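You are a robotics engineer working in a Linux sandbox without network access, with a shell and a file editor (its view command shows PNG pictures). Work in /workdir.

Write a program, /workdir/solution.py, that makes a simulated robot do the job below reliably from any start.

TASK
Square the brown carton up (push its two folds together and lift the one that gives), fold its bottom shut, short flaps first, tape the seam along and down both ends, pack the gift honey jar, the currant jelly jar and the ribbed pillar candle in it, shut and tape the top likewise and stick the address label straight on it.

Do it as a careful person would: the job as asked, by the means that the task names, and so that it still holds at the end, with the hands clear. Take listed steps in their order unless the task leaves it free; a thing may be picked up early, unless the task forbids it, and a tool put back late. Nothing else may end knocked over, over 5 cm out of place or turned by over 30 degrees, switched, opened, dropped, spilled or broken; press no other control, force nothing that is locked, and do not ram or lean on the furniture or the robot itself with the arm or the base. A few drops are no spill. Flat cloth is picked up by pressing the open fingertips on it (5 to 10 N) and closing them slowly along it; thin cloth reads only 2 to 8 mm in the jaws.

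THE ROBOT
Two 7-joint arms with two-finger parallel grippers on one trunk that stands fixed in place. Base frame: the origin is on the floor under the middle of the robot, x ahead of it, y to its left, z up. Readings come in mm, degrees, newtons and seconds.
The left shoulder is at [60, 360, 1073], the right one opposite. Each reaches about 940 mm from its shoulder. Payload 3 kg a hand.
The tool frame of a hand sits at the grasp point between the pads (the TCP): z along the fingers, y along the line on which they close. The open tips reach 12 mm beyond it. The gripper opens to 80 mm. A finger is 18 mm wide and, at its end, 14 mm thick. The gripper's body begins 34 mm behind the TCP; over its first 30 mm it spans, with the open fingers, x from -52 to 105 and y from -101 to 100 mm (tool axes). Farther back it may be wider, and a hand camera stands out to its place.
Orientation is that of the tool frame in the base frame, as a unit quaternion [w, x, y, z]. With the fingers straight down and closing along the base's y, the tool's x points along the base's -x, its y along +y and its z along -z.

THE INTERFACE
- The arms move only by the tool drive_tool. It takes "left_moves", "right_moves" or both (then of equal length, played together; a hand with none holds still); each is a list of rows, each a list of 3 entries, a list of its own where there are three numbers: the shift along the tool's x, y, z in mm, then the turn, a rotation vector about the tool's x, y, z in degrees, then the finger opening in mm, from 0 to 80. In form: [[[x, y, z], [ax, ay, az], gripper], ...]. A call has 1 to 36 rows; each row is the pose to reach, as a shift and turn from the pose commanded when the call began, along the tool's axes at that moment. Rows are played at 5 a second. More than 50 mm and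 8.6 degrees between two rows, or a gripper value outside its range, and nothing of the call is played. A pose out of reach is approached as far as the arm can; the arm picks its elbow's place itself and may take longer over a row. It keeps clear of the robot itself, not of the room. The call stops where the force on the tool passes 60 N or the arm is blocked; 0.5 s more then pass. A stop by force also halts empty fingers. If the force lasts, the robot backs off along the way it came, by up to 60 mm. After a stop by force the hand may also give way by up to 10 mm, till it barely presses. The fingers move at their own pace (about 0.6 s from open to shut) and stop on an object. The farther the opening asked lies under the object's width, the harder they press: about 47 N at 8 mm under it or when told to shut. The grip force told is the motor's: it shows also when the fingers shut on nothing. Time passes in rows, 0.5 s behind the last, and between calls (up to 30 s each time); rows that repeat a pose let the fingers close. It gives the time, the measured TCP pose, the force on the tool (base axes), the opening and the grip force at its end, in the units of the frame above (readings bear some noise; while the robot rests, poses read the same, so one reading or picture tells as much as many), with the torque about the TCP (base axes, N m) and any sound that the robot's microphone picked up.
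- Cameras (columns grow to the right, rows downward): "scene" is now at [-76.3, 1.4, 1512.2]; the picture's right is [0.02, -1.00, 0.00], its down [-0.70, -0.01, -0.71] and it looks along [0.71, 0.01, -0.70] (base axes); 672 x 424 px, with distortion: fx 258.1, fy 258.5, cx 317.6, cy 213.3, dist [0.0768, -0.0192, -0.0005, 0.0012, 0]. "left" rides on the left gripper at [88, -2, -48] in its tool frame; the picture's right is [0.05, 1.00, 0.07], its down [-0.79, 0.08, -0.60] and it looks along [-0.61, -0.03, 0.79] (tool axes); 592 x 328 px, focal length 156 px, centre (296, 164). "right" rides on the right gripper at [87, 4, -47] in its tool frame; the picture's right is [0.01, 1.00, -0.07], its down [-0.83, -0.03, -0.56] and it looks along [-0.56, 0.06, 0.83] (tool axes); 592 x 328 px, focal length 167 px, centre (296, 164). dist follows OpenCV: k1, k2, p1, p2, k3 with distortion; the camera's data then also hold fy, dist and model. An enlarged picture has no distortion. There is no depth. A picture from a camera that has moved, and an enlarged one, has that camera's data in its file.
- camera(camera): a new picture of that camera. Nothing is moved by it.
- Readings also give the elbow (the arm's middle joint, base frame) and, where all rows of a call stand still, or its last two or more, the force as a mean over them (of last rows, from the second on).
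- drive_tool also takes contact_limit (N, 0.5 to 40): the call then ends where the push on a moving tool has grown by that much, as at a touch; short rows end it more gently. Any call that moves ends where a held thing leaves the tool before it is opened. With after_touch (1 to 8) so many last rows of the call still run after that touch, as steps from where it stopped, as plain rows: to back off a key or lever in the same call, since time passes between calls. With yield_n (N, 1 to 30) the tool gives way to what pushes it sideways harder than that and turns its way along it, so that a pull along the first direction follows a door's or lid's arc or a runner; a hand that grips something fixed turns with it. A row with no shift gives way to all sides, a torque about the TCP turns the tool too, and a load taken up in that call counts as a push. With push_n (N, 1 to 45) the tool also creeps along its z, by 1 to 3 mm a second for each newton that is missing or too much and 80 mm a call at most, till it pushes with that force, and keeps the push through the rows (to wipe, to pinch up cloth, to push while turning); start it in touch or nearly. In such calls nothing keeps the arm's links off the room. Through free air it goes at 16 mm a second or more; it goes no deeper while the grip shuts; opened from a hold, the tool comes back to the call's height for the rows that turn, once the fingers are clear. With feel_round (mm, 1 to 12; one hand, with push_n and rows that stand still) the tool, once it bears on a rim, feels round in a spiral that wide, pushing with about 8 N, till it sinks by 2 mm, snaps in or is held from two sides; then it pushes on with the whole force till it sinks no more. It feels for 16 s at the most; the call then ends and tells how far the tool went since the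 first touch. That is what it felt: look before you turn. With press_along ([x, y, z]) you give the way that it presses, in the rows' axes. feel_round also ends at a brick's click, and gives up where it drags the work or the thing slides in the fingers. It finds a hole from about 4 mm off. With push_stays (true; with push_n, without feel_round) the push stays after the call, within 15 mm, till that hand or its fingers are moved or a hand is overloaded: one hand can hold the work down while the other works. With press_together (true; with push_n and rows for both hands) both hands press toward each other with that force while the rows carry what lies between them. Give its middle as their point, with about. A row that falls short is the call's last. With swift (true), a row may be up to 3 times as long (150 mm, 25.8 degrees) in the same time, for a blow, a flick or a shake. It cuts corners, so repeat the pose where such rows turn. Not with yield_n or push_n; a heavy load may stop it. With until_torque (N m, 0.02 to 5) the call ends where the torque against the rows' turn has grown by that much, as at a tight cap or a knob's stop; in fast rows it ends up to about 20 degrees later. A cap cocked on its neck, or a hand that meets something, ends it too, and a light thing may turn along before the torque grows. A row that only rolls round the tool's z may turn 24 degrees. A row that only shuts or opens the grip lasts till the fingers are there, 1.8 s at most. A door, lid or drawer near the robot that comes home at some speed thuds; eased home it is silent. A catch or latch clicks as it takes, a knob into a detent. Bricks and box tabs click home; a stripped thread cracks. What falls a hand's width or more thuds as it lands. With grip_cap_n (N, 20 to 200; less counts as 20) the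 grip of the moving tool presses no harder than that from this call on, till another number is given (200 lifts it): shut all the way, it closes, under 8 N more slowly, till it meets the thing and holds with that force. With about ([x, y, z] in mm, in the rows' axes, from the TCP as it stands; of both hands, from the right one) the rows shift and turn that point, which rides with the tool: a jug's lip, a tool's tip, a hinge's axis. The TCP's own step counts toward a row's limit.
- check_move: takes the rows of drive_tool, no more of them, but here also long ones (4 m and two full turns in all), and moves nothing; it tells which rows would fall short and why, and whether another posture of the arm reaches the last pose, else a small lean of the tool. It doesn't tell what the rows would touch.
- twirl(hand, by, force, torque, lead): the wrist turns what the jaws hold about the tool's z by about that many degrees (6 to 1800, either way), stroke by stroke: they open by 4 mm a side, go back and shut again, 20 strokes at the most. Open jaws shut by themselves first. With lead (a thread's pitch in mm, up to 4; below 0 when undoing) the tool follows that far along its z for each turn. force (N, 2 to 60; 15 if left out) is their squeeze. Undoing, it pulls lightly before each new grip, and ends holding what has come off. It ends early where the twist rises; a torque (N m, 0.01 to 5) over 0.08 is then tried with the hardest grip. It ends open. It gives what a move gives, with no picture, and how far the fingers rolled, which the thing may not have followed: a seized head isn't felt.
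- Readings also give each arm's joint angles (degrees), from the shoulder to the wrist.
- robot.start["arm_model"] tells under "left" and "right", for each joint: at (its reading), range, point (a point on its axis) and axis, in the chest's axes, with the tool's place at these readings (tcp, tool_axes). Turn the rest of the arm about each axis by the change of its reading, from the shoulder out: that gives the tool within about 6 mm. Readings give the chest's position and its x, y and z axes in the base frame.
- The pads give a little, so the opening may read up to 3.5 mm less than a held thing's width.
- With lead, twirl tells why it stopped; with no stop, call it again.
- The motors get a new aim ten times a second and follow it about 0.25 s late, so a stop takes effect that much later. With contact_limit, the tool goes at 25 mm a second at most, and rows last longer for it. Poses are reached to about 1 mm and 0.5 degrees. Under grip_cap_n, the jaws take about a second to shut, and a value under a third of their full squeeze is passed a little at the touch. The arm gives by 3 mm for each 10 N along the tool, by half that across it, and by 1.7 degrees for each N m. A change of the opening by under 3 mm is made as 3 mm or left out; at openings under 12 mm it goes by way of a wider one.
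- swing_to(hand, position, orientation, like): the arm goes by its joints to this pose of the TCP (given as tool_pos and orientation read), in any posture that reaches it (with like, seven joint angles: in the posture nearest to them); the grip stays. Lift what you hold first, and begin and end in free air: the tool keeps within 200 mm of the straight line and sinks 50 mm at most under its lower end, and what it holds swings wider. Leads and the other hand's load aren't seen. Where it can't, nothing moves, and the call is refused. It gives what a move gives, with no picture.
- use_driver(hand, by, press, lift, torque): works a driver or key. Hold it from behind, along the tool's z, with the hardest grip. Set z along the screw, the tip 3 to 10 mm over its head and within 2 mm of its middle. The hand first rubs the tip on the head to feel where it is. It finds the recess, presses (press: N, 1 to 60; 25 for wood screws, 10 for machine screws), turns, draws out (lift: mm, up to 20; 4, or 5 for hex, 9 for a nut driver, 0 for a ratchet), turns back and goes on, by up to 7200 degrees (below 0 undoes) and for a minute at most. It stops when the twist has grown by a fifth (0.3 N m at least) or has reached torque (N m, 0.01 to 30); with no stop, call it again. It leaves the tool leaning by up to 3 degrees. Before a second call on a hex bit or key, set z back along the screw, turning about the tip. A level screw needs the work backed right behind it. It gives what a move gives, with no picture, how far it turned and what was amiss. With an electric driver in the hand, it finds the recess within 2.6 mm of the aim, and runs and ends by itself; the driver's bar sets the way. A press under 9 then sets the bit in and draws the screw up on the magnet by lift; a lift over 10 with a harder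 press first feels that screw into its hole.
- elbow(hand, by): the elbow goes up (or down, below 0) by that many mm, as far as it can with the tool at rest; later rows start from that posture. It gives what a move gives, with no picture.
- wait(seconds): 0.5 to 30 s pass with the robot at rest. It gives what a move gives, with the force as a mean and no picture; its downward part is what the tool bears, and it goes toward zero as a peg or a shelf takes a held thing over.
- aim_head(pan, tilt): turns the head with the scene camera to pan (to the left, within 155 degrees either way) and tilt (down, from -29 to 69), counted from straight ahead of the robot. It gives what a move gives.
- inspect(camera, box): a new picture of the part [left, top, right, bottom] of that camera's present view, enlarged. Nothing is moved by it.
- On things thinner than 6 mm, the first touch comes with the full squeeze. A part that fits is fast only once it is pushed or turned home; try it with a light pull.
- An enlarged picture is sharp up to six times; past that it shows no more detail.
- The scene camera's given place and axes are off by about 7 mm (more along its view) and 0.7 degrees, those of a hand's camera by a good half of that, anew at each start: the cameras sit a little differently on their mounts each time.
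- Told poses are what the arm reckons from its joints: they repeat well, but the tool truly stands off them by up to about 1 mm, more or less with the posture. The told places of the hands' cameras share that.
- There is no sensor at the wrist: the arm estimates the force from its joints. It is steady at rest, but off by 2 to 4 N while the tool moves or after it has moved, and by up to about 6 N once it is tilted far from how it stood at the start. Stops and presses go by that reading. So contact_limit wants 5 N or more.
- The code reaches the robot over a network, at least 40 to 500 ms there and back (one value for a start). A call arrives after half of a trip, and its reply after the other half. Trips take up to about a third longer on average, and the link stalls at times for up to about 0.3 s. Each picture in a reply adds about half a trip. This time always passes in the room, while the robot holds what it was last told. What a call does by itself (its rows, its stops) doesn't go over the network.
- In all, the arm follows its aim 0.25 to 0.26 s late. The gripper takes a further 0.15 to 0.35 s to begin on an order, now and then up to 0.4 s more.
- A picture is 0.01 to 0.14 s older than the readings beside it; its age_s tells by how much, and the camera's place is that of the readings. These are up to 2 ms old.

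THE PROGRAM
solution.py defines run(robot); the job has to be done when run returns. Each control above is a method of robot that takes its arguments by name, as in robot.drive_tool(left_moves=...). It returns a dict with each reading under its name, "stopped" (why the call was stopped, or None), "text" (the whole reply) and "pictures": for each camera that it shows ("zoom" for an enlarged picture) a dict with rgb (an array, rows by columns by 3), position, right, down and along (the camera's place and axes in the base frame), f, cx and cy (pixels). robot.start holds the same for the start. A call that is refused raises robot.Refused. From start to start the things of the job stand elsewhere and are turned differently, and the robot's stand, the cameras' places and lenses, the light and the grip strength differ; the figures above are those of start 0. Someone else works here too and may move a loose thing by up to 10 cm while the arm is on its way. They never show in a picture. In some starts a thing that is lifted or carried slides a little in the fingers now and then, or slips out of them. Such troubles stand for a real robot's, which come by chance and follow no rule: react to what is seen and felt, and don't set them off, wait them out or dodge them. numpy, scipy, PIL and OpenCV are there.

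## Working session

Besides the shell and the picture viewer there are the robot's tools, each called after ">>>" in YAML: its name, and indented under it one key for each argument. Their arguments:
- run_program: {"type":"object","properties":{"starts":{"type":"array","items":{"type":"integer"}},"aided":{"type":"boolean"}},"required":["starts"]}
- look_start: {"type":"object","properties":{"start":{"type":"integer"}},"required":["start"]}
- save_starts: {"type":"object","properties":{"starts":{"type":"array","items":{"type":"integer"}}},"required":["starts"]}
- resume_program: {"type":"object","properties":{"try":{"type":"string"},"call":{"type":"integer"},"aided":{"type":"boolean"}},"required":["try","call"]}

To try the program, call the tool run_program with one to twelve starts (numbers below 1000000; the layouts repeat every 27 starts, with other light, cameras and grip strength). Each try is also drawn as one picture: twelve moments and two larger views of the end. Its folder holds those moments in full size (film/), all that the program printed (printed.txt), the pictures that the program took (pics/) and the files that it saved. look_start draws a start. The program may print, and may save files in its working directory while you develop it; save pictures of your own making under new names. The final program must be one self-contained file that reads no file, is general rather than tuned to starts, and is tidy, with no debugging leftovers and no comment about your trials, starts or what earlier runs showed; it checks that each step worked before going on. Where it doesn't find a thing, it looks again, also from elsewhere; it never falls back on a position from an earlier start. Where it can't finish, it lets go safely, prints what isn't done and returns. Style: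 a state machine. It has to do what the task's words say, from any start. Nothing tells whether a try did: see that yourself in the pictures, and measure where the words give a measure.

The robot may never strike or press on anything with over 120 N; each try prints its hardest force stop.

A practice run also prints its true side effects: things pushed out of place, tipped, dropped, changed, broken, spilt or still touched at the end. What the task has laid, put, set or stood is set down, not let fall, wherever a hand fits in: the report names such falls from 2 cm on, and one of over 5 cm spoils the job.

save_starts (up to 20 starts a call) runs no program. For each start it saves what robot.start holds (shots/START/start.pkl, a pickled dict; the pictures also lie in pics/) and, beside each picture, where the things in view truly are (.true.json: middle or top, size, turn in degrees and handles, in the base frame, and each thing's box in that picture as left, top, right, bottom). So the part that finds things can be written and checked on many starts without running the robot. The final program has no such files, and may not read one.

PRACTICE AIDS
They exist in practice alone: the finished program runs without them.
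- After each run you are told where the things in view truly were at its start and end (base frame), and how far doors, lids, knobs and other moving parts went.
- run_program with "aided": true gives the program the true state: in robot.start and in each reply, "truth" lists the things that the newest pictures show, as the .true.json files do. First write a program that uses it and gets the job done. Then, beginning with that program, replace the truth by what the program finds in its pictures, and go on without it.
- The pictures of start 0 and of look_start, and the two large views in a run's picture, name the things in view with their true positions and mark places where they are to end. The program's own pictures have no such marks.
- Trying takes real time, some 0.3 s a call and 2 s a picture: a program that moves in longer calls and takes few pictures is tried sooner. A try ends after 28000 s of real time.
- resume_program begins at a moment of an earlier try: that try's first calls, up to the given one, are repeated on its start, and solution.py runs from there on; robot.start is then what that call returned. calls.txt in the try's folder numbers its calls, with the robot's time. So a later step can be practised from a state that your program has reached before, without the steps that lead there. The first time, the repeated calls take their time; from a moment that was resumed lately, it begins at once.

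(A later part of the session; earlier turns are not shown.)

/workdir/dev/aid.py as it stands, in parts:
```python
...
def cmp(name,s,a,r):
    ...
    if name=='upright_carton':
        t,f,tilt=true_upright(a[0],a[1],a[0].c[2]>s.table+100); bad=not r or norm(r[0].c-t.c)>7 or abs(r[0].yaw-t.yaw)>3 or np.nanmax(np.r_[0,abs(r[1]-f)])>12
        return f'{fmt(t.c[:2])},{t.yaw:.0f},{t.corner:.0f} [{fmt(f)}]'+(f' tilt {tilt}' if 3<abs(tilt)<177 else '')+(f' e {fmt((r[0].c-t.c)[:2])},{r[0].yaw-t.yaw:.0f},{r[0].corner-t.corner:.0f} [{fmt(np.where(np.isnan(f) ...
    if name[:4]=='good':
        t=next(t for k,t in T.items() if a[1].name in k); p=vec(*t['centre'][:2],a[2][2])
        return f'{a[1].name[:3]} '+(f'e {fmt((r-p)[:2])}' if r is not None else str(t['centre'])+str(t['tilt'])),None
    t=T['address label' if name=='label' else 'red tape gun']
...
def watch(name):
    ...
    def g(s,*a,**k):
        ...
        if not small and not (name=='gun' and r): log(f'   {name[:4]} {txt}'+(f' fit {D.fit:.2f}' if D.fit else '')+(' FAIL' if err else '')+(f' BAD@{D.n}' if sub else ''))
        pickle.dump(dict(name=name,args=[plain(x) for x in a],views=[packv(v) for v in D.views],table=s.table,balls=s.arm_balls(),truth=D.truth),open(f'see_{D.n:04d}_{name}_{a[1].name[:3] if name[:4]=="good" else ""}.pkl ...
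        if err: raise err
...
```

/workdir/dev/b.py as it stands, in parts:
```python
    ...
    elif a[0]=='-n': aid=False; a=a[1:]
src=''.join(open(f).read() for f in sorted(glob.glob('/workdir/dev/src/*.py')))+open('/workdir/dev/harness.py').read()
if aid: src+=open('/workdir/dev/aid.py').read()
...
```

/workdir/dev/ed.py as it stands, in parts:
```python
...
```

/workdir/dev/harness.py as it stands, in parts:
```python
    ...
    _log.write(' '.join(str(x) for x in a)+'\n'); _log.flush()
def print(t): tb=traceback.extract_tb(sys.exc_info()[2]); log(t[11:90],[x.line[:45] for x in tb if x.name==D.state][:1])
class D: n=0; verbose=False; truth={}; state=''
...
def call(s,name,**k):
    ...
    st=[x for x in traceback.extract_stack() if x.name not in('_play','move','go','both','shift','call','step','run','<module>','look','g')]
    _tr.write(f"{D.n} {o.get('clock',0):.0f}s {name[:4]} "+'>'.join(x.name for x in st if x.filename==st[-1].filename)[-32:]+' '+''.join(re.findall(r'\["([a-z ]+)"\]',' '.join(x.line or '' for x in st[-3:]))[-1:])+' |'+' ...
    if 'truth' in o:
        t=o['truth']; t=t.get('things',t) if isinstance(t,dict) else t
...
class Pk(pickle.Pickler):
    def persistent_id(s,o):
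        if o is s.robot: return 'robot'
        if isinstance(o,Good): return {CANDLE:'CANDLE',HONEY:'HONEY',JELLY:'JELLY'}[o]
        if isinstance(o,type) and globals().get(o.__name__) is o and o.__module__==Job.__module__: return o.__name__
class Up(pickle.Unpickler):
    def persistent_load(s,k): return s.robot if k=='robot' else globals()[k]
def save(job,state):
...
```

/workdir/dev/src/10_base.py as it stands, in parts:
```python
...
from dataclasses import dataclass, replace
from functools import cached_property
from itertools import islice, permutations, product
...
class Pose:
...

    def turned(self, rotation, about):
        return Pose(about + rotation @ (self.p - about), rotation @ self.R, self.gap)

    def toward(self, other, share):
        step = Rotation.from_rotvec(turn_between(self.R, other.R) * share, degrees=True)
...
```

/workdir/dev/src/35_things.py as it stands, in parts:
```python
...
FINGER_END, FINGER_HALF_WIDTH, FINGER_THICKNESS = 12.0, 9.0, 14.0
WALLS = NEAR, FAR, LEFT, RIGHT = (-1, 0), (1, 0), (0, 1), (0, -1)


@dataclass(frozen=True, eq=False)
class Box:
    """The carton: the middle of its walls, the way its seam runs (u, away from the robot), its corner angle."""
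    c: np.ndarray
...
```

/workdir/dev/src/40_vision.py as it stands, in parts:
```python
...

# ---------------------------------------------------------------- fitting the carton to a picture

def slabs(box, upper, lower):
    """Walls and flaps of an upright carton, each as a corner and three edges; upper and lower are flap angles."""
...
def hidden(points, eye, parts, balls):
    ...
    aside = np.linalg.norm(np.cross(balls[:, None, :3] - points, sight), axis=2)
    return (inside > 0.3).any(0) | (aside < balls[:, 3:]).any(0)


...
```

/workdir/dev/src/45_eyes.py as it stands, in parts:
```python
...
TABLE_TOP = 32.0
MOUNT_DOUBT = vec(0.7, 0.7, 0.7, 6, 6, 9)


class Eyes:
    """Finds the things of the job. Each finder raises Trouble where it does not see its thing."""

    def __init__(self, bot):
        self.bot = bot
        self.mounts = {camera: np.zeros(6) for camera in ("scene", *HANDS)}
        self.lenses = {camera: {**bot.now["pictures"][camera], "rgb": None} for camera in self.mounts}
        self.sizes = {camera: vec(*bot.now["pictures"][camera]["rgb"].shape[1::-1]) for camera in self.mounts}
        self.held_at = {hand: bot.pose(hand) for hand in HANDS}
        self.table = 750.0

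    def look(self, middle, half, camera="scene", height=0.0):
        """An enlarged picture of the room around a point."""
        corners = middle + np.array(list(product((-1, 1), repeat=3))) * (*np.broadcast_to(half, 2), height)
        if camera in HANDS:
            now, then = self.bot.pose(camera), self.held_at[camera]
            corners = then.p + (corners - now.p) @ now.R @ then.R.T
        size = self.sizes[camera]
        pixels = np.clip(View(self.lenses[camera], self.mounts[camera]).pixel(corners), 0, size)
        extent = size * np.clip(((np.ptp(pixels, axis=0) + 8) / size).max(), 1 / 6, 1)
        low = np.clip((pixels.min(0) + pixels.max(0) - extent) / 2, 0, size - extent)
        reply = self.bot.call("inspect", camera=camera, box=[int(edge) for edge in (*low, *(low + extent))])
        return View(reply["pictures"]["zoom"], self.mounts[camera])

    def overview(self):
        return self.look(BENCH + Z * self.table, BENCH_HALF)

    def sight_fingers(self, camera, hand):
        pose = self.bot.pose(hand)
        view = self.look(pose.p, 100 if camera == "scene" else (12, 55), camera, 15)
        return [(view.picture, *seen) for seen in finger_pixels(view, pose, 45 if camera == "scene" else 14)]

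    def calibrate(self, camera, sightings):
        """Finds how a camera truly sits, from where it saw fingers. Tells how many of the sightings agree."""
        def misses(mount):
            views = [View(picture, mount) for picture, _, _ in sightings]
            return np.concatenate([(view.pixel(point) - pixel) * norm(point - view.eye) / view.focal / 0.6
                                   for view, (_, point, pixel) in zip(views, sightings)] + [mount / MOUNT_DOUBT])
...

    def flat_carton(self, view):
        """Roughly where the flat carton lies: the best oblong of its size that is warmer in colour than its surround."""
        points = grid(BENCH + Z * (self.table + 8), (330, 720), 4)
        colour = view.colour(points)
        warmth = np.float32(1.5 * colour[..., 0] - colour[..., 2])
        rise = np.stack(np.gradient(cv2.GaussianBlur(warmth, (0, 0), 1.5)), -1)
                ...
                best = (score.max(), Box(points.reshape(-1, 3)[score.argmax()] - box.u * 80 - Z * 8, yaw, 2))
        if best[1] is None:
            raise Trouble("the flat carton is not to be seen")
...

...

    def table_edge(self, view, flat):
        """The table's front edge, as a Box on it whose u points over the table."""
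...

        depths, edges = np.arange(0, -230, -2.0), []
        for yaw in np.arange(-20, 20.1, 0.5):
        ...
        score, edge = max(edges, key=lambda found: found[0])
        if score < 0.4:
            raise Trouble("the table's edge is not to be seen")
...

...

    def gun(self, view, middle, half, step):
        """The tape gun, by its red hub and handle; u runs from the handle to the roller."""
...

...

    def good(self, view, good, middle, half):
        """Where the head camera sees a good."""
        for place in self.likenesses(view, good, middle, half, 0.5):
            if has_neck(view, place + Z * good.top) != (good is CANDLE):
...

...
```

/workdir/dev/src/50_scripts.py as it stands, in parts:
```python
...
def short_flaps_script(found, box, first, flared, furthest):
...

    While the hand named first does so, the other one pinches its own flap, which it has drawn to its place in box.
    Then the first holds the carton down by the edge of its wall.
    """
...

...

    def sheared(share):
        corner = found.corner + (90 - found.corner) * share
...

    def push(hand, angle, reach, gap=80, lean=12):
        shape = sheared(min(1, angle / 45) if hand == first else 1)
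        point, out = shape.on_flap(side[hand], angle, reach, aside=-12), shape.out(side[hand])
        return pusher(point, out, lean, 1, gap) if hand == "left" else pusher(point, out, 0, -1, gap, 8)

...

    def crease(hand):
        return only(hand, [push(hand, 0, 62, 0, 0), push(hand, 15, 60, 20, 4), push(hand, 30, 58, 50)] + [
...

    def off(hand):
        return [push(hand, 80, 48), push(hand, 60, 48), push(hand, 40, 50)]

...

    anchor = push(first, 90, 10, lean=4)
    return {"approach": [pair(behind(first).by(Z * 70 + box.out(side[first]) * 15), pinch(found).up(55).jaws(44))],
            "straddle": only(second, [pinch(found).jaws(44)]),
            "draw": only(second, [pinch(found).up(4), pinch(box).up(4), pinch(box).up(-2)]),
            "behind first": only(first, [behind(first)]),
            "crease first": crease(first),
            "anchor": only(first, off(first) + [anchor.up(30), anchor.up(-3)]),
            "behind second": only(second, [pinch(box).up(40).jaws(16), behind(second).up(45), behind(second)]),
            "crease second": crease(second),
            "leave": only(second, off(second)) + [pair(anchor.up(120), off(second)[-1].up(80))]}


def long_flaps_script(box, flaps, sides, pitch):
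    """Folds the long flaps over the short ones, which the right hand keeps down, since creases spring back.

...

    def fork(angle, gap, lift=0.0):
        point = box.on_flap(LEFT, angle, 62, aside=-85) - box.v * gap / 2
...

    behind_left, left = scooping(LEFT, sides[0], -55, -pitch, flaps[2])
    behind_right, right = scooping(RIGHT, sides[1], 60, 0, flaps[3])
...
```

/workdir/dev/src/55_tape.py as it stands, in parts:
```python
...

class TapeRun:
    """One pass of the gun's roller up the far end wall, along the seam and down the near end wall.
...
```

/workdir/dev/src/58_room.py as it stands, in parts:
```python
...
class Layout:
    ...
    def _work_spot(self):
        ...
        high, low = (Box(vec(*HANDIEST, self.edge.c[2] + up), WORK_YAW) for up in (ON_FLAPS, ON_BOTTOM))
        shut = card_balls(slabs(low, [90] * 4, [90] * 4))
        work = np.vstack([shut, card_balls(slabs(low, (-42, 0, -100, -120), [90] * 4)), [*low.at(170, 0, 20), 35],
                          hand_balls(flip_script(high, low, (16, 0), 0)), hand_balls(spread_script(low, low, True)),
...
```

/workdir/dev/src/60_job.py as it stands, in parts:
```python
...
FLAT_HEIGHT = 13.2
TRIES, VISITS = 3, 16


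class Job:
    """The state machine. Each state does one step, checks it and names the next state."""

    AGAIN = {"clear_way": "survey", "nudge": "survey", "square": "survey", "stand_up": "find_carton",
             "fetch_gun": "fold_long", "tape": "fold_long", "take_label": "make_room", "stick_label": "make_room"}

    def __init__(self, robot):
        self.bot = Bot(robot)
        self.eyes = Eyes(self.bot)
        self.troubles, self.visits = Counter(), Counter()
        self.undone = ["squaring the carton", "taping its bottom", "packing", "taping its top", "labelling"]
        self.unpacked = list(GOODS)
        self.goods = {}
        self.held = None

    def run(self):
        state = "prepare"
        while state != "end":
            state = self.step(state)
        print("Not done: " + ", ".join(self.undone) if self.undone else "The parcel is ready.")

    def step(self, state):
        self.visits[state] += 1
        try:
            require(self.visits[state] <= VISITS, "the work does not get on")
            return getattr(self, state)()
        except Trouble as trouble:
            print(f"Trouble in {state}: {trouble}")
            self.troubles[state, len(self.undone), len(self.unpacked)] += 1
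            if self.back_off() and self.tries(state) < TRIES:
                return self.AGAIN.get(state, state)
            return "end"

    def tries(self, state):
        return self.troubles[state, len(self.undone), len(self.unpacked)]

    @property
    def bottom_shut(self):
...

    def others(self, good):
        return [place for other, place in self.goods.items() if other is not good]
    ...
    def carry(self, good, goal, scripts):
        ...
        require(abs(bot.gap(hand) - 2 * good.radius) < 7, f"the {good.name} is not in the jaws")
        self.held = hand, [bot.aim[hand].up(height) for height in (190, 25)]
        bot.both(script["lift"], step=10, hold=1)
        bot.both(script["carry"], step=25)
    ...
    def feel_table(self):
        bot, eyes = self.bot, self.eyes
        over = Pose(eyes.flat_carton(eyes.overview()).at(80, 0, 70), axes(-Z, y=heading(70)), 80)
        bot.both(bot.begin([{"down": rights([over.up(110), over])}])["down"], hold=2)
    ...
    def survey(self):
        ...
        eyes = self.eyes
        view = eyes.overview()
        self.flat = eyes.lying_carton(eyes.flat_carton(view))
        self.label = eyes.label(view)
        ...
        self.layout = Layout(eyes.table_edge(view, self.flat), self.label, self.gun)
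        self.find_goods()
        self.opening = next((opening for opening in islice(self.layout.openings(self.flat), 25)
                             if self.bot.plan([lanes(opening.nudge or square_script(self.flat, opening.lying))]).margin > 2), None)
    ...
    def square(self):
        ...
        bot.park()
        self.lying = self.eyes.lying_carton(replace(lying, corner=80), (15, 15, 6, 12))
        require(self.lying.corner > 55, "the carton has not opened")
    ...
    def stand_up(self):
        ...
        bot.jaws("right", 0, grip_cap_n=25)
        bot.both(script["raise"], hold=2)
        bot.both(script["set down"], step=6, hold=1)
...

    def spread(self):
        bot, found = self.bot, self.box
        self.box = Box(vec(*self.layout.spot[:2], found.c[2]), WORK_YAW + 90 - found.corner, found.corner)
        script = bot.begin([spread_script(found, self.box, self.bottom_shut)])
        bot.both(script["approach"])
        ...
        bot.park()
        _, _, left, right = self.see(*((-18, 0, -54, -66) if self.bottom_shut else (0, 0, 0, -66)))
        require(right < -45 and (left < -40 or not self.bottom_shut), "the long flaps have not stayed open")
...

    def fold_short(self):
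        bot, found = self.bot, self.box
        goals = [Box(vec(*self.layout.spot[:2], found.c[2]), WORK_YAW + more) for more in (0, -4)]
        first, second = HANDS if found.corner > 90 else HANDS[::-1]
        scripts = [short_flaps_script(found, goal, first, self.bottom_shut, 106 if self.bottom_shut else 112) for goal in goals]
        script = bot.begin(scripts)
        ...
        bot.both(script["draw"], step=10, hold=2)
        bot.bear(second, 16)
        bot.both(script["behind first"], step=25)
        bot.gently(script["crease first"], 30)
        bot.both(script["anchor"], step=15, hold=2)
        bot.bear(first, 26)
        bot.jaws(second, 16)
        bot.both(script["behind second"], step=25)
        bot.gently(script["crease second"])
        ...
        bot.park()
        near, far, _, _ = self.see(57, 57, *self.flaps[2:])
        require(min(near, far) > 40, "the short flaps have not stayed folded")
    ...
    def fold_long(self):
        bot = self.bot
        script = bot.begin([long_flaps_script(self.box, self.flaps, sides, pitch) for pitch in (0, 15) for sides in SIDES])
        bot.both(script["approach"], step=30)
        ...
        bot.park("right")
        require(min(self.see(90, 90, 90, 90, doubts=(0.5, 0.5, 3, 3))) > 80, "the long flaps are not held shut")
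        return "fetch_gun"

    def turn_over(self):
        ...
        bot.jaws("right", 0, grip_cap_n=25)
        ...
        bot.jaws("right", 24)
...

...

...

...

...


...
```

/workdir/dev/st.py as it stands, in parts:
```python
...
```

```bash
cd /workdir/dev && python - <<'EOF'
from ed import ed
ed('10','''    def turned(self, rotation, about):
        return Pose(about + rotation @ (self.p - about), rotation @ self.R, self.gap)

''','')
ed('40','''    return (inside > 0.3).any(0) | (aside < balls[:, 3:]).any(0)''','''    before = (eye - balls[:, :3]) @ sight.T > balls[:, 3:]
    return (inside > 0.3).any(0) | (before & (aside < balls[:, 3:])).any(0)''',
'''

# ---------------------------------------------------------------- fitting the carton''','''

def light_oblongs(view, points, level, step):
    """The patches among level points that are lighter than level and have the label's size."""
    light = broad(ndimage.binary_fill_holes(view.colour(points).min(-1) > level), 9 / step)
    for patch in patches(light, points, 7000 / step ** 2):
        middle, yaw, length, width = rectangle(patch)
        if abs(length / 2 - LABEL_HALF_LENGTH) < 6 and abs(width / 2 - LABEL_HALF_WIDTH) < 5:
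            yield Box(middle, yaw)


def lightness_beside(view, label, wider):
    """How light it is along the long sides of a label's place, this far outside them."""
    spots = [label.at(along, side * (LABEL_HALF_WIDTH + wider)) for side in (-1, 1) for along in range(-50, 51, 10)]
    return np.median(np.exp(view.colour(np.array(spots)).min(-1)))


def shows_tape(view, box, spots):
    """Whether spots (along, up) on the carton's middle line are more orange than the card on both sides."""
    def orange(across):
        return view.colour(np.array([box.at(along, across, up) for along, up in spots])) @ vec(1, 0, -1)

    return (np.minimum(orange(-5), orange(5)) > (orange(-52) + orange(52)) / 2 + 0.2).mean() > 0.85


# ---------------------------------------------------------------- fitting the carton''')
ed('45',('MOUNT_DOUBT = vec','    def overview'),'''MOUNT_DOUBT = vec(0.7, 0.7, 0.7, 6, 6, 9)
LOOKOUTS = {"left": vec(520, 150, 400), "right": vec(520, -330, 400)}


class Eyes:
    """Finds the things of the job. Each finder raises Trouble where it does not see its thing."""

    def __init__(self, bot):
        self.bot = bot
        self.camera = "scene"
        self.lenses = dict(bot.now["pictures"])
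        self.mounts = {camera: np.zeros(6) for camera in self.lenses}
        self.held_at = {hand: bot.pose(hand) for hand in HANDS}
        self.table = 750.0
        self.fit = 0.0

    def look(self, middle, half, camera=None, height=0.0):
        """An enlarged picture of the room around a point."""
        camera = camera or self.camera
        corners = middle + np.array(list(product((-1, 1), repeat=3))) * (*np.broadcast_to(half, 2), height)
        if camera in HANDS:
            now, then = self.bot.pose(camera), self.held_at[camera]
            corners = then.p + (corners - now.p) @ now.R @ then.R.T
        lens = View(self.lenses[camera], self.mounts[camera])
        pixels = np.clip(lens.pixel(corners), 0, lens.size)
        extent = lens.size * np.clip(((np.ptp(pixels, axis=0) + 8) / lens.size).max(), 1 / 6, 1)
        low = np.clip((pixels.min(0) + pixels.max(0) - extent) / 2, 0, lens.size - extent)
        reply = self.bot.call("inspect", camera=camera, box=[int(edge) for edge in (*low, *(low + extent))])
        return View(reply["pictures"]["zoom"], self.mounts[camera])

    def seek(self, hand, finder, *arguments):
        """Runs a finder with the head camera and, where that fails, with the camera of a hand held over the table."""
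        with suppress(Trouble):
            return finder(*arguments)
        self.bot.go(hand, replace(PARKED[hand], p=LOOKOUTS[hand] + Z * self.table), hold=2)
        self.camera = hand
        try:
            return finder(*arguments)
        finally:
            self.camera = "scene"
            self.bot.go(hand, PARKED[hand])

''',
'''    def flat_carton(self, view):''','''    def flat_carton(self):''',
'''"""Roughly where the flat carton lies: the best oblong of its size that is warmer in colour than its surround."""''','''"""The flat carton, sought as the best oblong of its size that is warmer in colour than its surround."""''',
'''        colour = view.colour(points)
        warmth''','''        colour = self.overview().colour(points)
        warmth''',
('''        if best[1] is None:''','''    def table_edge'''),'''        require(best[1], "the flat carton is not to be seen")
        return best[1]

    def fitted(self, view, shape, guesses, doubt):
        """The figures of the carton that fit best: near one of the guesses or, if clearly better, farther off."""
        balls = self.arm_balls()
        fits = [(*fit_slabs(view, shape, guess, doubt, balls), 0.04) for guess in guesses]
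        if len(fits) > 1 or fits[0][1] < 0.5:
            fits += [(*fit_slabs(view, shape, search_slabs(view, shape, guess, balls), doubt, balls), 0)
                     for guess in guesses]
        figures, self.fit, _ = max(fits, key=lambda found: found[1] + found[2])
        require(self.fit > 0.33, "the carton is not to be seen as it should be")
        return figures

    def lying_carton(self, guess, doubt=(10, 10, 2, 0.1)):
        def box(figures):
            return Box(vec(*figures[:2], self.table), *figures[2:])

        rise = sin(guess.corner)
        view = self.look(guess.at(80 * cos(guess.corner), 0, 80 * rise), (190, 215), height=50 * rise)
        return box(self.fitted(view, lambda figures: lying_slabs(box(figures)),
                               [(*guess.c[:2], guess.yaw, guess.corner)], doubt))

    def upright_carton(self, guess, likely):
        """The carton and the angles of its upper flaps, which are expected near one of the likely sets."""
        def box(figures):
            return Box(vec(*figures[:2], guess.c[2]), *figures[2:4])

        lower = UPRIGHT if guess.c[2] > self.table + 100 else SHUT
        doubts = (0.5, 0.5, 3, 3) if min(map(min, likely)) > 80 else (8, 8, 8, 8)
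        view = self.look(guess.at(up=20 - 20 * cos(lower[0])), (150, 200), height=100)
        figures = self.fitted(view, lambda figures: slabs(box(figures), figures[4:], lower),
                              [(*guess.c[:2], guess.yaw, guess.corner, *flaps) for flaps in likely],
                              (9, 9, 2.5, 2, *doubts))
        return box(figures), figures[4:]

    def is_shut(self, box):
        """Whether the carton's top is one even surface, as far as the arms leave it in sight."""
        view = self.look(box.at(up=LID), 140)
        spots = np.array([box.at(along, side * across, LID)
                          for along in range(-95, 96, 10) for across in (34, 46, 58, 70) for side in (-1, 1)])
        red = view.colour(spots[~hidden(spots + 2 * Z, view.eye, slabs(box, SHUT, SHUT), self.arm_balls())])[:, 0]
        return len(red) > 10 and (np.abs(red - np.median(red)) < 0.13).mean() > 0.85

    def seam_is_taped(self, box):
        view = self.look(box.at(up=LID), 140, height=30)
        return shows_tape(view, box, [(along, LID) for along in range(-100, 101, 10)])

    def end_is_taped(self, box, end, camera):
        view = self.look(box.at(end * HALF_LENGTH, 0, 20), 70, camera, 40)
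        return shows_tape(view, box, [(end * HALF_LENGTH, LID - down) for down in range(12, 29, 2)])

''',
'''    def table_edge(self, view, flat):''','''    def table_edge(self, flat):''',
'''        depths, edges = np.arange(0, -230, -2.0), []''','''        view, depths, edges = self.overview(), np.arange(0, -230, -2.0), []''',
('''        if score < 0.4:''','''    def gun(self'''),'''        require(score > 0.4, "the table's edge is not to be seen")
        return edge

    def label(self):
        """The address label on its feeder: a light oblong of its size with a dark surround."""
        view, points = self.overview(), grid(BENCH + vec(60, 0, self.table + LABEL_HEIGHT), BENCH_HALF, 2)
        for level in np.arange(4.0, 5.3, 0.2):
            for rough in light_oblongs(view, points, level, 2):
                if lightness_beside(view, rough, -5) > 1.7 * lightness_beside(view, rough, 10):
                    if label := self.label_near(rough):
                        return label
        raise Trouble("the address label is not to be seen")

    def label_near(self, rough):
        """The label, if it lies flat near a place."""
        view = self.look(rough.c, 90)
        paper = np.percentile(np.exp(view.colour(grid(rough.c, 30, 2)).min(-1)), 75)
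        level = math.log((paper + lightness_beside(view, rough, 10)) / 2)
        return next(light_oblongs(view, grid(rough.c, 85, 0.5), level, 0.5), None)

    def gun(self):
        rough = self.gun_in(self.overview(), BENCH, BENCH_HALF, 2.5)
        return self.gun_in(self.look(rough.at(-35, 0, 40), 140), rough.c, 200, 1)

''','''    def gun(self, view, middle''','''    def gun_in(self, view, middle''',
'''    def good(self, view, good, middle, half):
        """Where the head camera sees a good."""
        for place in self.likenesses(view, good, middle, half, 0.5):''','''    def good(self, good, middle):
        """Where a good stands on the part of the table around a middle."""
        view = self.look(middle, (220, 340), height=35)
        for place in self.likenesses(view, good, middle, (240, 340), 0.5):''')
ed('35','''WALLS = NEAR, FAR, LEFT, RIGHT = (-1, 0), (1, 0), (0, 1), (0, -1)
''','''WALLS = NEAR, FAR, LEFT, RIGHT = (-1, 0), (1, 0), (0, 1), (0, -1)

# How far the flaps of these four walls are folded inward, at stages of the work.
UPRIGHT, ONE_OUT, FLARED = (0, 0, 0, 0), (0, 0, 0, -68), (-18, 0, -54, -68)
SPRUNG, SHUT = (57, 57, 30, 25), (90, 90, 90, 90)
''')
ed('50','''    While the hand named first does so, the other one pinches its own flap, which it has drawn to its place in box.
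    Then the first holds the carton down by the edge of its wall.''','''    While the hand named first does so, the other one pinches its own flap and pulls the carton square by it, into box.
    Then the first holds the carton down by the edge of its wall.''',
('''    def sheared(share):''','''        return pusher(point, out, lean, 1'''),'''    def push(hand, angle, reach, gap=80, lean=12):
        point, out = box.on_flap(side[hand], angle, reach, aside=-12), box.out(side[hand])
''',
('''    def crease(hand):''','''    def off(hand)'''),'''    def tip(hand):
        return only(hand, [push(hand, 0, 62, 0, 0), push(hand, 15, 60, 20, 4), push(hand, 30, 58, 50), push(hand, 42, 55)])

    def crease(hand):
        return only(hand, [push(hand, angle, reach) for angle, reach in ((60, 52), (75, 48), (90, 48), (furthest, 48))])

''',
'''    anchor = push(first, 90, 10, lean=4)
''','''    anchor, yaw, fixed = push(first, 90, 10, lean=4), box.yaw + 90 - found.corner, side[first][0] * SHORT_HINGE[0]
    skew = Box(box.at(fixed) - heading(yaw) * fixed, yaw, found.corner)
''',
'''            "draw": only(second, [pinch(found).up(4), pinch(box).up(4), pinch(box).up(-2)]),''','''            "draw": only(second, [pinch(found).up(4), pinch(skew).up(4), pinch(skew)]),''',
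'''            "crease first": crease(first),''','''            "tip first": tip(first),
            "square": only(second, [pinch(box).up(-2)]),
            "crease first": crease(first),''',
'''"crease second": crease(second)''','''"crease second": tip(second) + crease(second)''',
('''    def fork(angle, gap, lift=0.0):''','''    behind_left, left ='''),'''    fork = partial(fork_pose, box)
''',
'''def long_flaps_script(''','''def fork_pose(box, angle, gap, lift=0.0):
    """The left hand with one finger on the left long flap; at 90 degrees the other holds the right one."""
    point = box.on_flap(LEFT, angle, 62, aside=-85) - box.v * gap / 2
    return Pose.touching(point, axes(leaning(-box.u, 8), x=-box.u), (0, 0, FINGER_END), gap).up(lift + 1.2)


def long_flaps_script(''')
ed('10','import cached_property','import cached_property, partial')
ed('55','''class TapeRun:''','''def peek_script(box, lean):
    """The right hand holds its camera beyond the far end wall."""
    peek = Pose(box.at(125, 0, LID + 32), axes(leaning(box.u, lean), x=box.u), 80)
    return {"peek": rights([peek.by(Z * 60 - box.u * 40), peek])}


class TapeRun:''')
ed('58','slabs(low, [90] * 4, [90] * 4)','slabs(low, SHUT, SHUT)','-120), [90] * 4)','-120), SHUT)')
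ed('60',('TRIES, VISITS = 3, 16','    def others(self'),'''TRIES, VISITS = 3, 16

# Where to go on after trouble in a state; other states are simply tried again.
AGAIN = {"clear_way": "survey", "nudge": "survey", "square": "survey", "stand_up": "find_tube",
         "spread": "find_carton", "fold_short": "find_carton", "fold_long": "find_carton", "hold_shut": "find_carton",
         "tape": "find_carton", "check_tape": "find_carton", "turn_over": "find_side_up",
         "take_label": "make_room", "stick_label": "check_label", "check_label": "make_room"}


class Job:
    """The state machine. Each state does one step, checks it and names the next state."""

    def __init__(self, robot):
        self.bot = Bot(robot)
        self.eyes = Eyes(self.bot)
        self.troubles, self.visits = Counter(), Counter()
        self.undone = ["squaring the carton", "taping its bottom", "packing", "taping its top", "labelling"]
        self.unpacked = list(GOODS)
        self.goods = {}
        self.held = None
        self.flaps = self.aimed_flaps = UPRIGHT

    def run(self):
        state = "prepare"
        while state != "end":
            state = self.step(state)
        print("Not done: " + ", ".join(self.undone) if self.undone else "The parcel is ready.")

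    def step(self, state):
        self.visits[state] += 1
        try:
            require(self.visits[state] <= VISITS, "the work does not get on")
            return getattr(self, state)()
        except Exception as trouble:
            print(f"Trouble in {state}: {trouble}")
        stage = state, len(self.undone), len(self.unpacked)
        self.troubles[stage] += 1
        again = self.troubles[stage] < TRIES
        backed_off = self.back_off(["right"] if again and state == "fetch_gun" else HANDS)
        return AGAIN.get(state, state) if again and backed_off else "end"

    def done(self, part):
        self.undone = [other for other in self.undone if other != part]

    @property
    def bottom_shut(self):
        return "taping its bottom" not in self.undone

    # ------------------------------------------------------------ helpers of several states

    def back_off(self, hands):
        """Puts back what is held, and takes hands away from the work. Tells whether that went well."""
        bot = self.bot
        for _ in range(TRIES):
            try:
                bot.call("wait", seconds=1)
                if self.held:
                    self.put_back()
                for hand in hands:
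                    bot.settle(hand)
                    if bot.aim[hand].gap < 3:
                        bot.jaws(hand, min(80, bot.gap(hand) + 16))
                bot.move(**{hand: [bot.aim[hand].up(np.clip(bot.floor + 230 - bot.aim[hand].p[2], 0, 130))]
                            for hand in hands}, step=15)
                bot.park(*hands)
                return True
            except Trouble as trouble:
                print(f"Trouble in backing off: {trouble}")
        return False

    def holding(self, hand, *parts):
        """Notes that a hand holds a thing, which it will carry through these parts of a script."""
        self.held = hand, [pair[HANDS.index(hand)] for part in parts for pair in part]

    def put_back(self):
        """Takes the held thing back along its way, from the nearest pose of that on."""
        (hand, way), self.held = self.held, None
        if self.bot.gap(hand) > 2:
            here = self.bot.aim[hand]
            nearest = min(range(len(way)), key=lambda i: here.steps_to(way[i], 5, 2))
            self.bot.go(hand, here.up(max(0, way[nearest].p[2] - here.p[2])), *way[nearest::-1], step=20, hold=2)
            self.set_down(hand, 60)

    def set_down(self, hand, depth):
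        require(self.bot.touch(hand, -Z * depth), "nothing is felt under the thing to set down")
        self.held = None
        self.bot.jaws(hand, min(80, self.bot.gap(hand) + 18))

    def see(self, *likely):
        """Finds the upright carton anew, and gives the angles of its upper flaps."""
        self.box, self.flaps = self.eyes.seek("right", self.eyes.upright_carton, self.box, likely or [self.flaps])
        return self.flaps

    def due(self):
        """The state that the open carton's flaps call for."""
        near, far, left, right = self.flaps
        if min(near, far) > 40:
            return "fold_long"
        if right > -45 or (self.bottom_shut and left > -40):
            return "spread"
        return "pack" if self.bottom_shut and self.unpacked else "fold_short"

    def find_goods(self):
        """Looks where the goods stand now; one that stays hidden is taken to be where it was last seen."""
        middle = vec(BENCH[0], self.label.c[1] + 90, self.eyes.table)
        for good in self.unpacked:
            with suppress(Trouble):
                self.goods[good] = self.eyes.seek("left", self.eyes.good, good, middle)
            require(good in self.goods, f"the {good.name} is not to be seen")

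''',
'''        self.held = hand, [bot.aim[hand].up(height) for height in (190, 25)]
''','''        self.holding(hand, script["lift"], script["carry"])
''',
'''eyes.flat_carton(eyes.overview()).at(80, 0, 70)''','''eyes.seek("right", eyes.flat_carton).at(80, 0, 70)''',
('''        view = eyes.overview()
        self.flat''','''        self.find_goods()
        self.opening'''),'''        self.flat = eyes.seek("right", lambda: eyes.lying_carton(eyes.flat_carton()))
        self.label = eyes.seek("left", eyes.label)
        self.layout = Layout(eyes.seek("right", eyes.table_edge, self.flat), self.label, eyes.seek("right", eyes.gun))
''',
'''        self.lying = self.eyes.lying_carton(replace(lying, corner=80), (15, 15, 6, 12))''','''        self.lying = self.eyes.seek("right", self.eyes.lying_carton, replace(lying, corner=80), (15, 15, 6, 12))''',
('''        bot.both(script["raise"], hold=2)''','''    def spread(self)'''),'''        require(bot.gap("right") > 2, "the flap is not in the jaws")
        self.holding("right", script["raise"])
        bot.both(script["raise"], hold=2)
        bot.both(script["set down"], step=6, hold=1)
        self.held = None
        bot.jaws("right", 30)
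        bot.both(script["leave"])
        bot.park()
        self.box = replace(self.box, corner=self.lying.corner, c=self.box.at(-HALF_WIDTH * cos(self.lying.corner)))
        return "find_tube"

    def find_tube(self):
        """Looks whether the opened carton stands or still lies."""
        eyes = self.eyes
        with suppress(Trouble):
            self.lying = eyes.lying_carton(self.lying, (15, 15, 6, 4))
        lying_fit = eyes.fit
        with suppress(Trouble):
            self.see(UPRIGHT)
        require(max(lying_fit, eyes.fit) > 0.4, "the opened carton is not to be seen")
        if lying_fit > eyes.fit:
            return "stand_up"
        self.done("squaring the carton")
        return "spread"

    def find_carton(self):
        """Looks how far a broken-off step has got with the flaps."""
        self.see(*set(product(*zip(self.flaps, self.aimed_flaps))))
        if self.eyes.is_shut(self.box):
            self.see(SHUT)
            return "hold_shut"
        return self.due()

''',
'''        script = bot.begin([spread_script(found, self.box, self.bottom_shut)])''','''        self.aimed_flaps = FLARED if self.bottom_shut else ONE_OUT
        script = bot.begin([spread_script(found, self.box, self.bottom_shut)])''',
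('''        _, _, left, right = self.see(''','''    def fold_short'''),'''        self.see(self.aimed_flaps)
        require(self.due() != "spread", "the long flaps have not stayed open")
        return self.due()

''',
'''        first, second = HANDS if found.corner > 90 else HANDS[::-1]
''','''        self.aimed_flaps = *SPRUNG[:2], *self.flaps[2:]
        creased = self.flaps[0] - self.flaps[1]
        first, second = HANDS if (creased > 0 if abs(creased) > 35 else found.corner > 90) else HANDS[::-1]
''',
'''        bot.bear(second, 16)
        bot.both(script["behind first"], step=25)
        bot.gently(script["crease first"], 30)
''','''        bot.both(script["behind first"], step=25)
        bot.bear(second, 16)
        bot.gently(script["tip first"])
        bot.both(script["square"], step=5, hold=1)
        self.crease_between_walls(script, second)
''',
('''        near, far, _, _ = self.see(57''','''        script = bot.begin([long_flaps'''),'''        self.see(self.aimed_flaps)
        require(self.due() == "fold_long", "the short flaps have not stayed folded")
        return "fold_long"

    def crease_between_walls(self, script, holder):
        """A short flap jams unless the carton is quite square; then the holding hand tries a little to either side."""
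        for aside in (9, -18, 0):
            self.bot.bear(holder, 16)
            if not self.bot.both(script["crease first"], step=10, hold=2, contact_limit=26):
                return
            self.bot.both(script["tip first"][-1:], step=10)
            self.bot.shift(holder, self.box.v * aside, step=4)
        raise Trouble("the short flap jams")

    def fold_long(self):
        bot, self.aimed_flaps = self.bot, SPRUNG
''',
'''        require(min(self.see(90, 90, 90, 90, doubts=(0.5, 0.5, 3, 3))) > 80, "the long flaps are not held shut")
        return "fetch_gun"
''','''        self.see(SHUT)
        require(self.eyes.is_shut(self.box), "the long flaps are not held shut")
        return "fetch_gun"

    def hold_shut(self):
        """Takes hold of flaps that a first try at taping keeps nearly shut."""
        bot, fork = self.bot, fork_pose(self.box, 90, 36)
        script = bot.begin([{"approach": lefts([fork.up(60)]), "fork": lefts([fork.up(-4)]),
                             "later": lefts([brace_pose(self.box, 0)])}])
        bot.both(script["approach"])
        bot.gently(script["fork"])
        bot.bear("left", 18)
        return "fetch_gun"
''',
'''        bot.both(script["clear"], step=25, hold=1)
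        bot.both(script["roll"], step=20, hold=1)
        bot.both(script["set down"], step=8, hold=2)
''','''        require(bot.gap("right") > 2, "the flap is not in the jaws")
        bot.both(script["clear"], step=25, hold=1)
        self.holding("right", script["roll"])
        bot.both(script["roll"], step=20, hold=1)
        bot.both(script["set down"], step=8, hold=2)
        self.held = None
''',
'''        self.see(4, 0, 0, 0)
        return "spread"
''','''        return "find_side_up"

    def find_side_up(self):
        """Looks whether the taped side is up or down; the outline is the same either way."""
        def standing(height):
            return replace(self.box, c=vec(*self.box.c[:2], self.eyes.table + height))

        self.box = standing(ON_BOTTOM)
        self.see(UPRIGHT)
        if not self.eyes.is_shut(standing(ON_FLAPS)):
            return "spread"
        self.box = standing(ON_FLAPS)
        self.see(SHUT)
        return "turn_over"
''',
('''        rough = eyes.gun(eyes.overview()''','''        grasp = Pose(gun.at'''),'''        gun = eyes.seek("right", eyes.gun)
''','eyes.gun(eyes.look(gun.at','eyes.gun_in(eyes.look(gun.at',
'''        self.held = "right", [pose for _, pose in script["back"][-2:] + script["lay"]]
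''','''        self.holding("right", script["lay"], script["back"][::-1])
''',
('''        require(min(self.see(90, 90, 88''','''    # ------------------------------------------------------------ states: goods'''),'''        return "check_tape"

    def check_tape(self):
        bot, eyes = self.bot, self.eyes
        self.see(SHUT)
        require(eyes.is_shut(self.box) and eyes.seam_is_taped(self.box), "the seam is not taped all along")
        require(eyes.end_is_taped(self.box, -1, "scene"), "the near end is not taped")
        bot.both(bot.begin([peek_script(self.box, lean) for lean in (10, 0, -10)])["peek"], hold=2)
        require(eyes.end_is_taped(self.box, 1, "right"), "the far end is not taped")
        bot.park()
        if self.bottom_shut:
            self.done("taping its top")
            return "make_room"
        self.done("taping its bottom")
        return "turn_over"

''',
'self.undone.remove("packing")','self.done("packing")','self.flaps, [90] * 4)','self.flaps, SHUT)','[90] * 4, [90] * 4','SHUT, SHUT',
'self.label = self.eyes.label(self.eyes.overview())','self.label = self.eyes.seek("left", self.eyes.label)',
'''        bot.both(script["peel"], step=6, hold=1)
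''','''        bot.both(script["peel"], step=6, hold=1)
        bot.both(script["carry"], step=20, hold=2)
        require(not self.eyes.label_near(self.label), "the label has stayed on its feeder")
''','''        bot.both(script["carry"], step=20, hold=2)
        bot.both(script["lay"], step=8''','''        bot.both(script["lay"], step=8''',
'''        self.undone.remove("labelling")
        return "end"
''','''        return "check_label"

    def check_label(self):
        self.see(SHUT)
        label = self.eyes.label_near(label_place(self.box))
        require(label, "the label does not lie flat on the lid")
        if abs(wrap(label.yaw - self.box.yaw, 180)) < 6:
            self.done("labelling")
        return "end"
''')
ed('harness.py',"""        if isinstance(o,Good)""","""        if isinstance(o,np.ndarray) and o.dtype==np.uint8 and o.ndim==3: return o.shape
        if isinstance(o,Good)""","return s.robot if k=='robot' else globals()[k]","return s.robot if k=='robot' else np.zeros(k,np.uint8) if isinstance(k,tuple) else globals()[k]",
"[x.line[:45] for x in tb if x.name==D.state][:1])","[x.line[:45] for x in tb if x.name==D.state][:1],'' if isinstance(sys.exc_info()[1],Trouble) else [f'EXC {x.name}:{x.line[:60]}' for x in tb[-3:]],f'@{D.n}')",
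"""' '.join(l[:90] for l in o.get('text','').split('\\n') if l.startswith(('heard','the ')))+(' TOUCH'""","""' '.join(l[:200] for l in o.get('text','').split('\\n') if name=='drive_tool' and not l.startswith(('left_','right_','clock','chest','head p')) and 'as much' not in l)+(' TOUCH'""")
ed('st.py',"else getattr(m,k)","else m.np.zeros(k,'uint8') if isinstance(k,tuple) else getattr(m,k)")
ed('aid.py',"t,f,tilt=true_upright(a[0],a[1],","a=(a[0],a[1][0]); t,f,tilt=true_upright(a[0],a[1],",
"""    if name[:4]=='good':
""","""    if name[:4]=='good':
        a=a if name!='good' else (0,*a)
""","""{a[1].name[:3] if name[:4]=="good" else ""}""","""{a[name!="good"].name[:3] if name[:4]=="good" else ""}""")
open('aid.py','a').write('''def watch2(name):
    f=getattr(Eyes,name)
    def g(s,*a,**k):
        D.views=[]; r=f(s,*a,**k)
        if D.state=='check_label' and r: log(f'   label on lid {fmt(turn(Z,-a[0].yaw)@(r.c-a[0].c))} turn {wrap(r.yaw-a[0].yaw,180):.1f}')
        if name!='label_near' or D.state[-5:]=='label': pickle.dump(dict(name=name,args=[plain(x) for x in a],views=[packv(v) for v in D.views],table=s.table,balls=s.arm_balls(),truth=D.truth),open(f'see_{D.n:04d}_{name}_.pkl','wb'))
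        return r
    setattr(Eyes,name,g)
for _n in('is_shut','seam_is_taped','end_is_taped','label_near'): watch2(_n)
''')
EOF
python b.py
cat > /tmp/t.py <<'EOF'
import sys; sys.path.insert(0,'/workdir/dev')
from rp import *
R=recs('*/see_*upright'); S=[];O=[]
for r in R:
    g,fl,db=r.args; res=r(g,[fl])
    if res is None: print('none',r.tag); continue
    b,f=res; view=r.view
    for box in [b]+([replace(b,c=b.c+Z*78)] if b.c[2]<r.e.table+100 and abs(f).max()<20 else []):
        spots = np.array([box.at(along, side * across, LID) for along in range(-95, 96, 10) for across in (34, 46, 58, 70) for side in (-1, 1)])
        red = view.colour(spots[~hidden(spots + 2 * Z, view.eye, slabs(box, SHUT, SHUT), r.balls)])[:, 0]
        t=f'{r.tag[:10]} {len(red)} {(np.abs(red - np.median(red)) < 0.13).mean():.2f}'
        if min(f)>80:
            o=lambda ac,sp:view.colour(np.array([box.at(a,ac,u) for a,u in sp]))@vec(1,0,-1)
            q=lambda sp:np.percentile(np.minimum(o(-5,sp),o(5,sp))-(o(52,sp)+o(-52,sp))/2,(15,50))*100
            print(t,f'fit {r.e.fit:.2f}',q([(a,LID) for a in range(-100,101,10)]),q([(-HALF_LENGTH,LID-d) for d in range(12,29,2)]))
        else: O.append(t[-4:])
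print(sorted(O)[-10:])
EOF
python /tmp/t.py 2>&1 | grep -v Warn
```

```text
[('attr', 'self.tries', 1759)]
070/0/0167 43 0.42 fit 0.47 [-35.6  -2.7] [39.8 46. ]
070/0/0224 160 0.89 fit 0.44 [26.3 46.2] [159.7 163.9]
070/13/020 41 0.29 fit 0.52 [-29.3  -1.5] [50.6 50.9]
070/13/026 160 0.94 fit 0.49 [38.1 42.9] [120.3 121.7]
070/3/0980 33 0.33 fit 0.46 [-3.7 -0.4] [40.4 40.7]
070/8/0179 40 0.45 fit 0.51 [-23.8   0.2] [0.8 2.1]
070/8/0211 41 0.49 fit 0.48 [-13.8   0.7] [0.1 3.2]
070/8/0244 43 0.37 fit 0.49 [-26.4   0.1] [14.  23.7]
074/17/019 32 0.50 fit 0.50 [-23.    0.7] [ 5.2 14.3]
074/17/023 39 0.54 fit 0.49 [-37.8   1.2] [-101.   -53.1]
074/3/0162 33 0.45 fit 0.47 [-2.5  0.4] [ 8.3 20.3]
074/3/0221 160 0.57 fit 0.39 [-19.7  -1.8] [-0.3 -0.1]
074/6/0183 39 0.21 fit 0.51 [-28.    0.5] [42.7 44.6]
074/8/0180 39 0.46 fit 0.49 [-18.6   0.5] [-1.9 -0.9]
074/8/0241 160 1.00 fit 0.44 [77.1 83.7] [189.5 191.7]
074/8/0427 43 0.60 fit 0.45 [-54.    0.3] [ 7.8 11.1]
074/8/0489 160 1.00 fit 0.44 [74.  82.1] [198.9 201.6]
076/3/0222 160 0.46 fit 0.40 [-19.6  -0.8] [-0.8 -0.4]
['0.33', '0.33', '0.36', '0.36', '0.43', '0.43', '0.47', '0.49', '0.51', '0.57']
```

```bash
cd /workdir/dev && grep -n "self.tries" src/*.py; cat > /tmp/t.py <<'EOF'
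import sys; sys.path.insert(0,'/workdir/dev')
from rp import *
ims=[]
for p in ('070_start13/see_0200_up','074_start6/see_0183_up','074_start8/see_0427_up','070_start0/see_0224_up','074_start3/see_0221_up','070_start3/see_0980_up'):
    r=recs(p)[0]; g,fl,db=r.args; box,f=r(g,[fl]); view=r.view
    spots = np.array([box.at(along, side * across, LID) for along in range(-95, 96, 10) for across in (34, 46, 58, 70) for side in (-1, 1)])
    s=spots[~hidden(spots + 2 * Z, view.eye, slabs(box, SHUT, SHUT), r.balls)]; red=view.colour(s)[:,0]; im=view.picture['rgb'].copy()
    for q,ok in zip(view.pixel(s),abs(red-np.median(red))<.13): cv2.circle(im,tuple(int(x) for x in q),1,(0,255,0) if ok else (255,0,0),-1)
    ims.append(im[40:340,140:500])
cv2.imwrite('/tmp/m.png',np.vstack([np.hstack(ims[:3]),np.hstack(ims[3:])])[...,::-1])
EOF
python /tmp/t.py
```

```text
src/60_job.py:186:        for pair in bot.begin([showing_script(20 * self.tries("prepare"))])["show"]:
```

View /tmp/m.png

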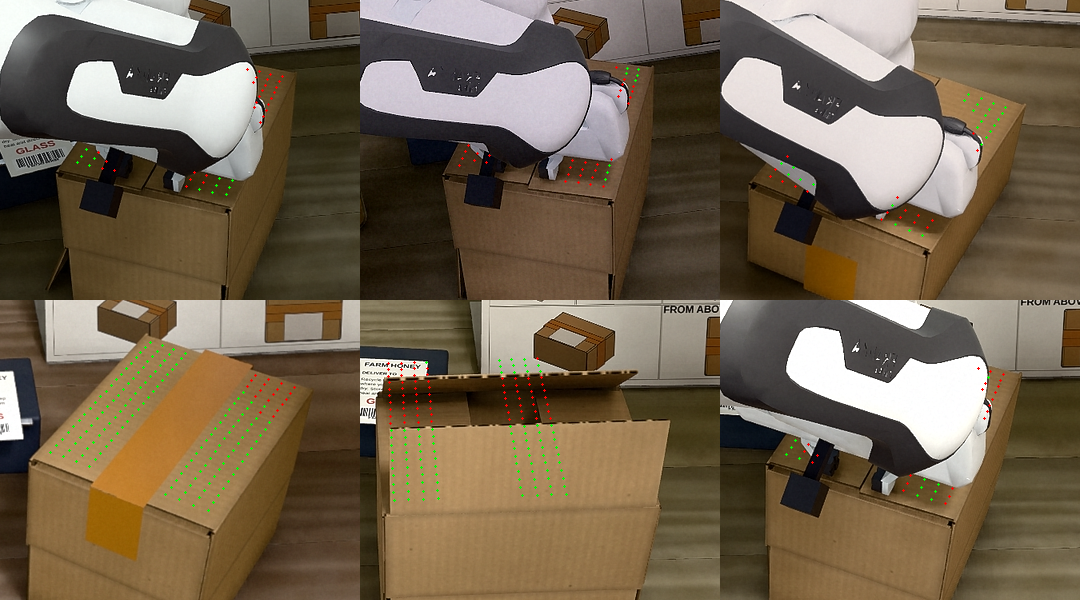

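```bash
cd /workdir/dev && python - <<'EOF'
from ed import ed
ed('40',('def edge_nearness',None),'''def support(view, marks, parts, balls, shifts):
    """How well edge marks lie on edges of the picture, after each of some shifts; those behind parts do not count."""
    points, along = marks[:, ~hidden(marks[0], view.eye, parts, balls)]
    x, y = (view.pixel(points + 0.01 * along) - view.pixel(points)).T
    ways = np.rint(np.degrees(np.arctan2(y, x)) / 15).astype(int) % 12
    pixels = np.clip(view.pixel(points + shifts[:, None]), 0, view.size - 1).astype(int)
    return view.edges[ways, pixels[..., 1], pixels[..., 0]].sum(1) / max(len(marks[0]) / 5, len(points))


def search_slabs(view, shape, guess, balls):
    """Rough figures for fit_slabs, with the first three (place and yaw) sought far from guess."""
    def tried(yaw):
        parts = shape((*guess[:2], yaw, *guess[3:]))
        score = support(view, edge_marks(parts), parts, balls, shifts)
        return score.max(), (*(guess[:2] + shifts[score.argmax(), :2]), yaw, *guess[3:])

    shifts = grid(np.zeros(3), 126, 7).reshape(-1, 3)
    return max(map(tried, guess[2] + np.arange(-80, 81, 4)))[1]
''','''    def pixel(self, points):''','''    @cached_property
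    def edges(self):
        """For each of twelve directions of a line, how near each pixel lies to an edge that runs that way."""
        def slope(angle):
            return np.linalg.norm(right * cos(angle) + down * sin(angle), axis=2, keepdims=True)

        down, right = np.gradient(cv2.GaussianBlur(self.logs, (0, 0), 0.8), axis=(0, 1))
        edges = [contrast(np.maximum(slope(angle + 90) - 3 * slope(angle), 0), 0, 0.03) for angle in range(0, 180, 15)]
        return ndimage.gaussian_filter(ndimage.maximum_filter(ndimage.uniform_filter(edges, (1, 3, 3)), (1, 5, 5)),
                                       (0, 1.5, 1.5))

    def pixel(self, points):''')
ed('45',('    def is_shut','    def seam_is'),'''    def gaping(self, box):
        """How clearly the right long flap, which faces the camera, shows at any open angle."""
        view, balls, shifts = self.look(box.at(up=LID), 170), self.arm_balls(), np.zeros((1, 3))
        shapes = [slabs(box, (90, 90, 90, angle), SHUT) for angle in range(-84, 67, 3)]
        return max(support(view, edge_marks(parts[-2:-1])[:, FREE_EDGES], parts, balls, shifts)[0] for parts in shapes)

    def is_shut(self, box):
        return self.gaping(box) < 0.4

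''')
ed('40','''

def edge_marks''','''FREE_EDGES = EDGE_MARKS[:, 0, 1] > 0.3


def edge_marks''')
ed('60','20 * self.tries("prepare")','20 * (self.visits["prepare"] - 1)','if not self.eyes.is_shut(standing(ON_FLAPS)):','if not self.eyes.seam_is_taped(standing(ON_FLAPS)):')
EOF
python b.py
cat > /tmp/t.py <<'EOF'
import sys; sys.path.insert(0,'/workdir/dev')
from rp import *
R=recs('*/see_*upright'); S=[];O=[];F=[]; t0=time.time()
for r in R:
    g,fl,db=r.args; res=r(g,[fl])
    if res is None: print('none',r.tag); continue
    b,f=res; s=r.e.gaping(b); F.append(r.e.fit)
    if abs(b.yaw-g.yaw)>6 or norm(b.c-g.c)>20: print(r.tag,b.c-g.c,b.yaw,r.e.fit,s)
    (S if min(f)>80 else O).append(s)
print(np.sort(S)*100,np.sort(O)*100,np.sort(F)*100,(time.time()-t0)/58)
EOF
python /tmp/t.py 2>&1 | grep -v Warn
```

```text
ok
074/0/0105_upright_carton_ [25.3 -3.4  0. ] -25.755399794025454 0.5128837823867798 0.8329638
074/17/0128_upright_carton_ [25.1 -8.7  0. ] -26.06303554352005 0.6168053150177002 0.8026069
074/3/0097_upright_carton_ [24.7 -5.7  0. ] -26.27116447012733 0.5792268514633179 0.8389369
074/3/0221_upright_carton_ [-30.   23.4   0. ] -89.67610581568937 0.4446602761745453 0.7958377
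074/6/0121_upright_carton_ [ 22.2 -10.6   0. ] -26.03941924941584 0.6312622427940369 0.8341418
074/8/0119_upright_carton_ [ 22.7 -10.9   0. ] -26.06467553657378 0.5838207602500916 0.83107376
074/8/0323_upright_carton_ [  7.  -21.8   0. ] -23.333744269106944 0.6053452491760254 0.90820193
076/3/0222_upright_carton_ [-27.5  24.    0. ] -89.80726510690636 0.43088385462760925 0.7041807
[26.5 26.6 27.3 30.7 30.8 31.7 37.3 39.4 40.7 42.2 44.6 45.1 47.2 47.4 49.3 53.8 70.4] [77.8 78.8 79.6 79.6 80.3 81.4 81.4 81.8 82.2 82.5 82.6 82.7 82.8 83.  83.1 83.3 83.3 83.3 83.3 83.4 83.8 83.9 84.3 85.2 85.3 86.6 87.1 87.4 87.9 88.1 88.3 88.7 89.1 89.2 89.4 90.4 90.8 91.2 91.7
 92.2 92.3] [43.1 44.1 44.3 44.3 44.5 45.5 45.7 47.3 47.4 48.  48.5 48.6 48.9 48.9 50.  50.5 50.9 51.3 51.3 51.4 51.5 51.7 51.8 51.9 52.  52.6 53.2 53.8 54.4 54.6 55.  55.6 56.  56.2 56.6 56.6 57.4 57.5 57.9
 58.4 58.7 58.7 58.7 59.3 59.3 59.4 59.4 60.  60.1 60.4 60.4 60.5 61.1 61.7 61.7 62.  63.1 63.7] 0.842141398068132
```

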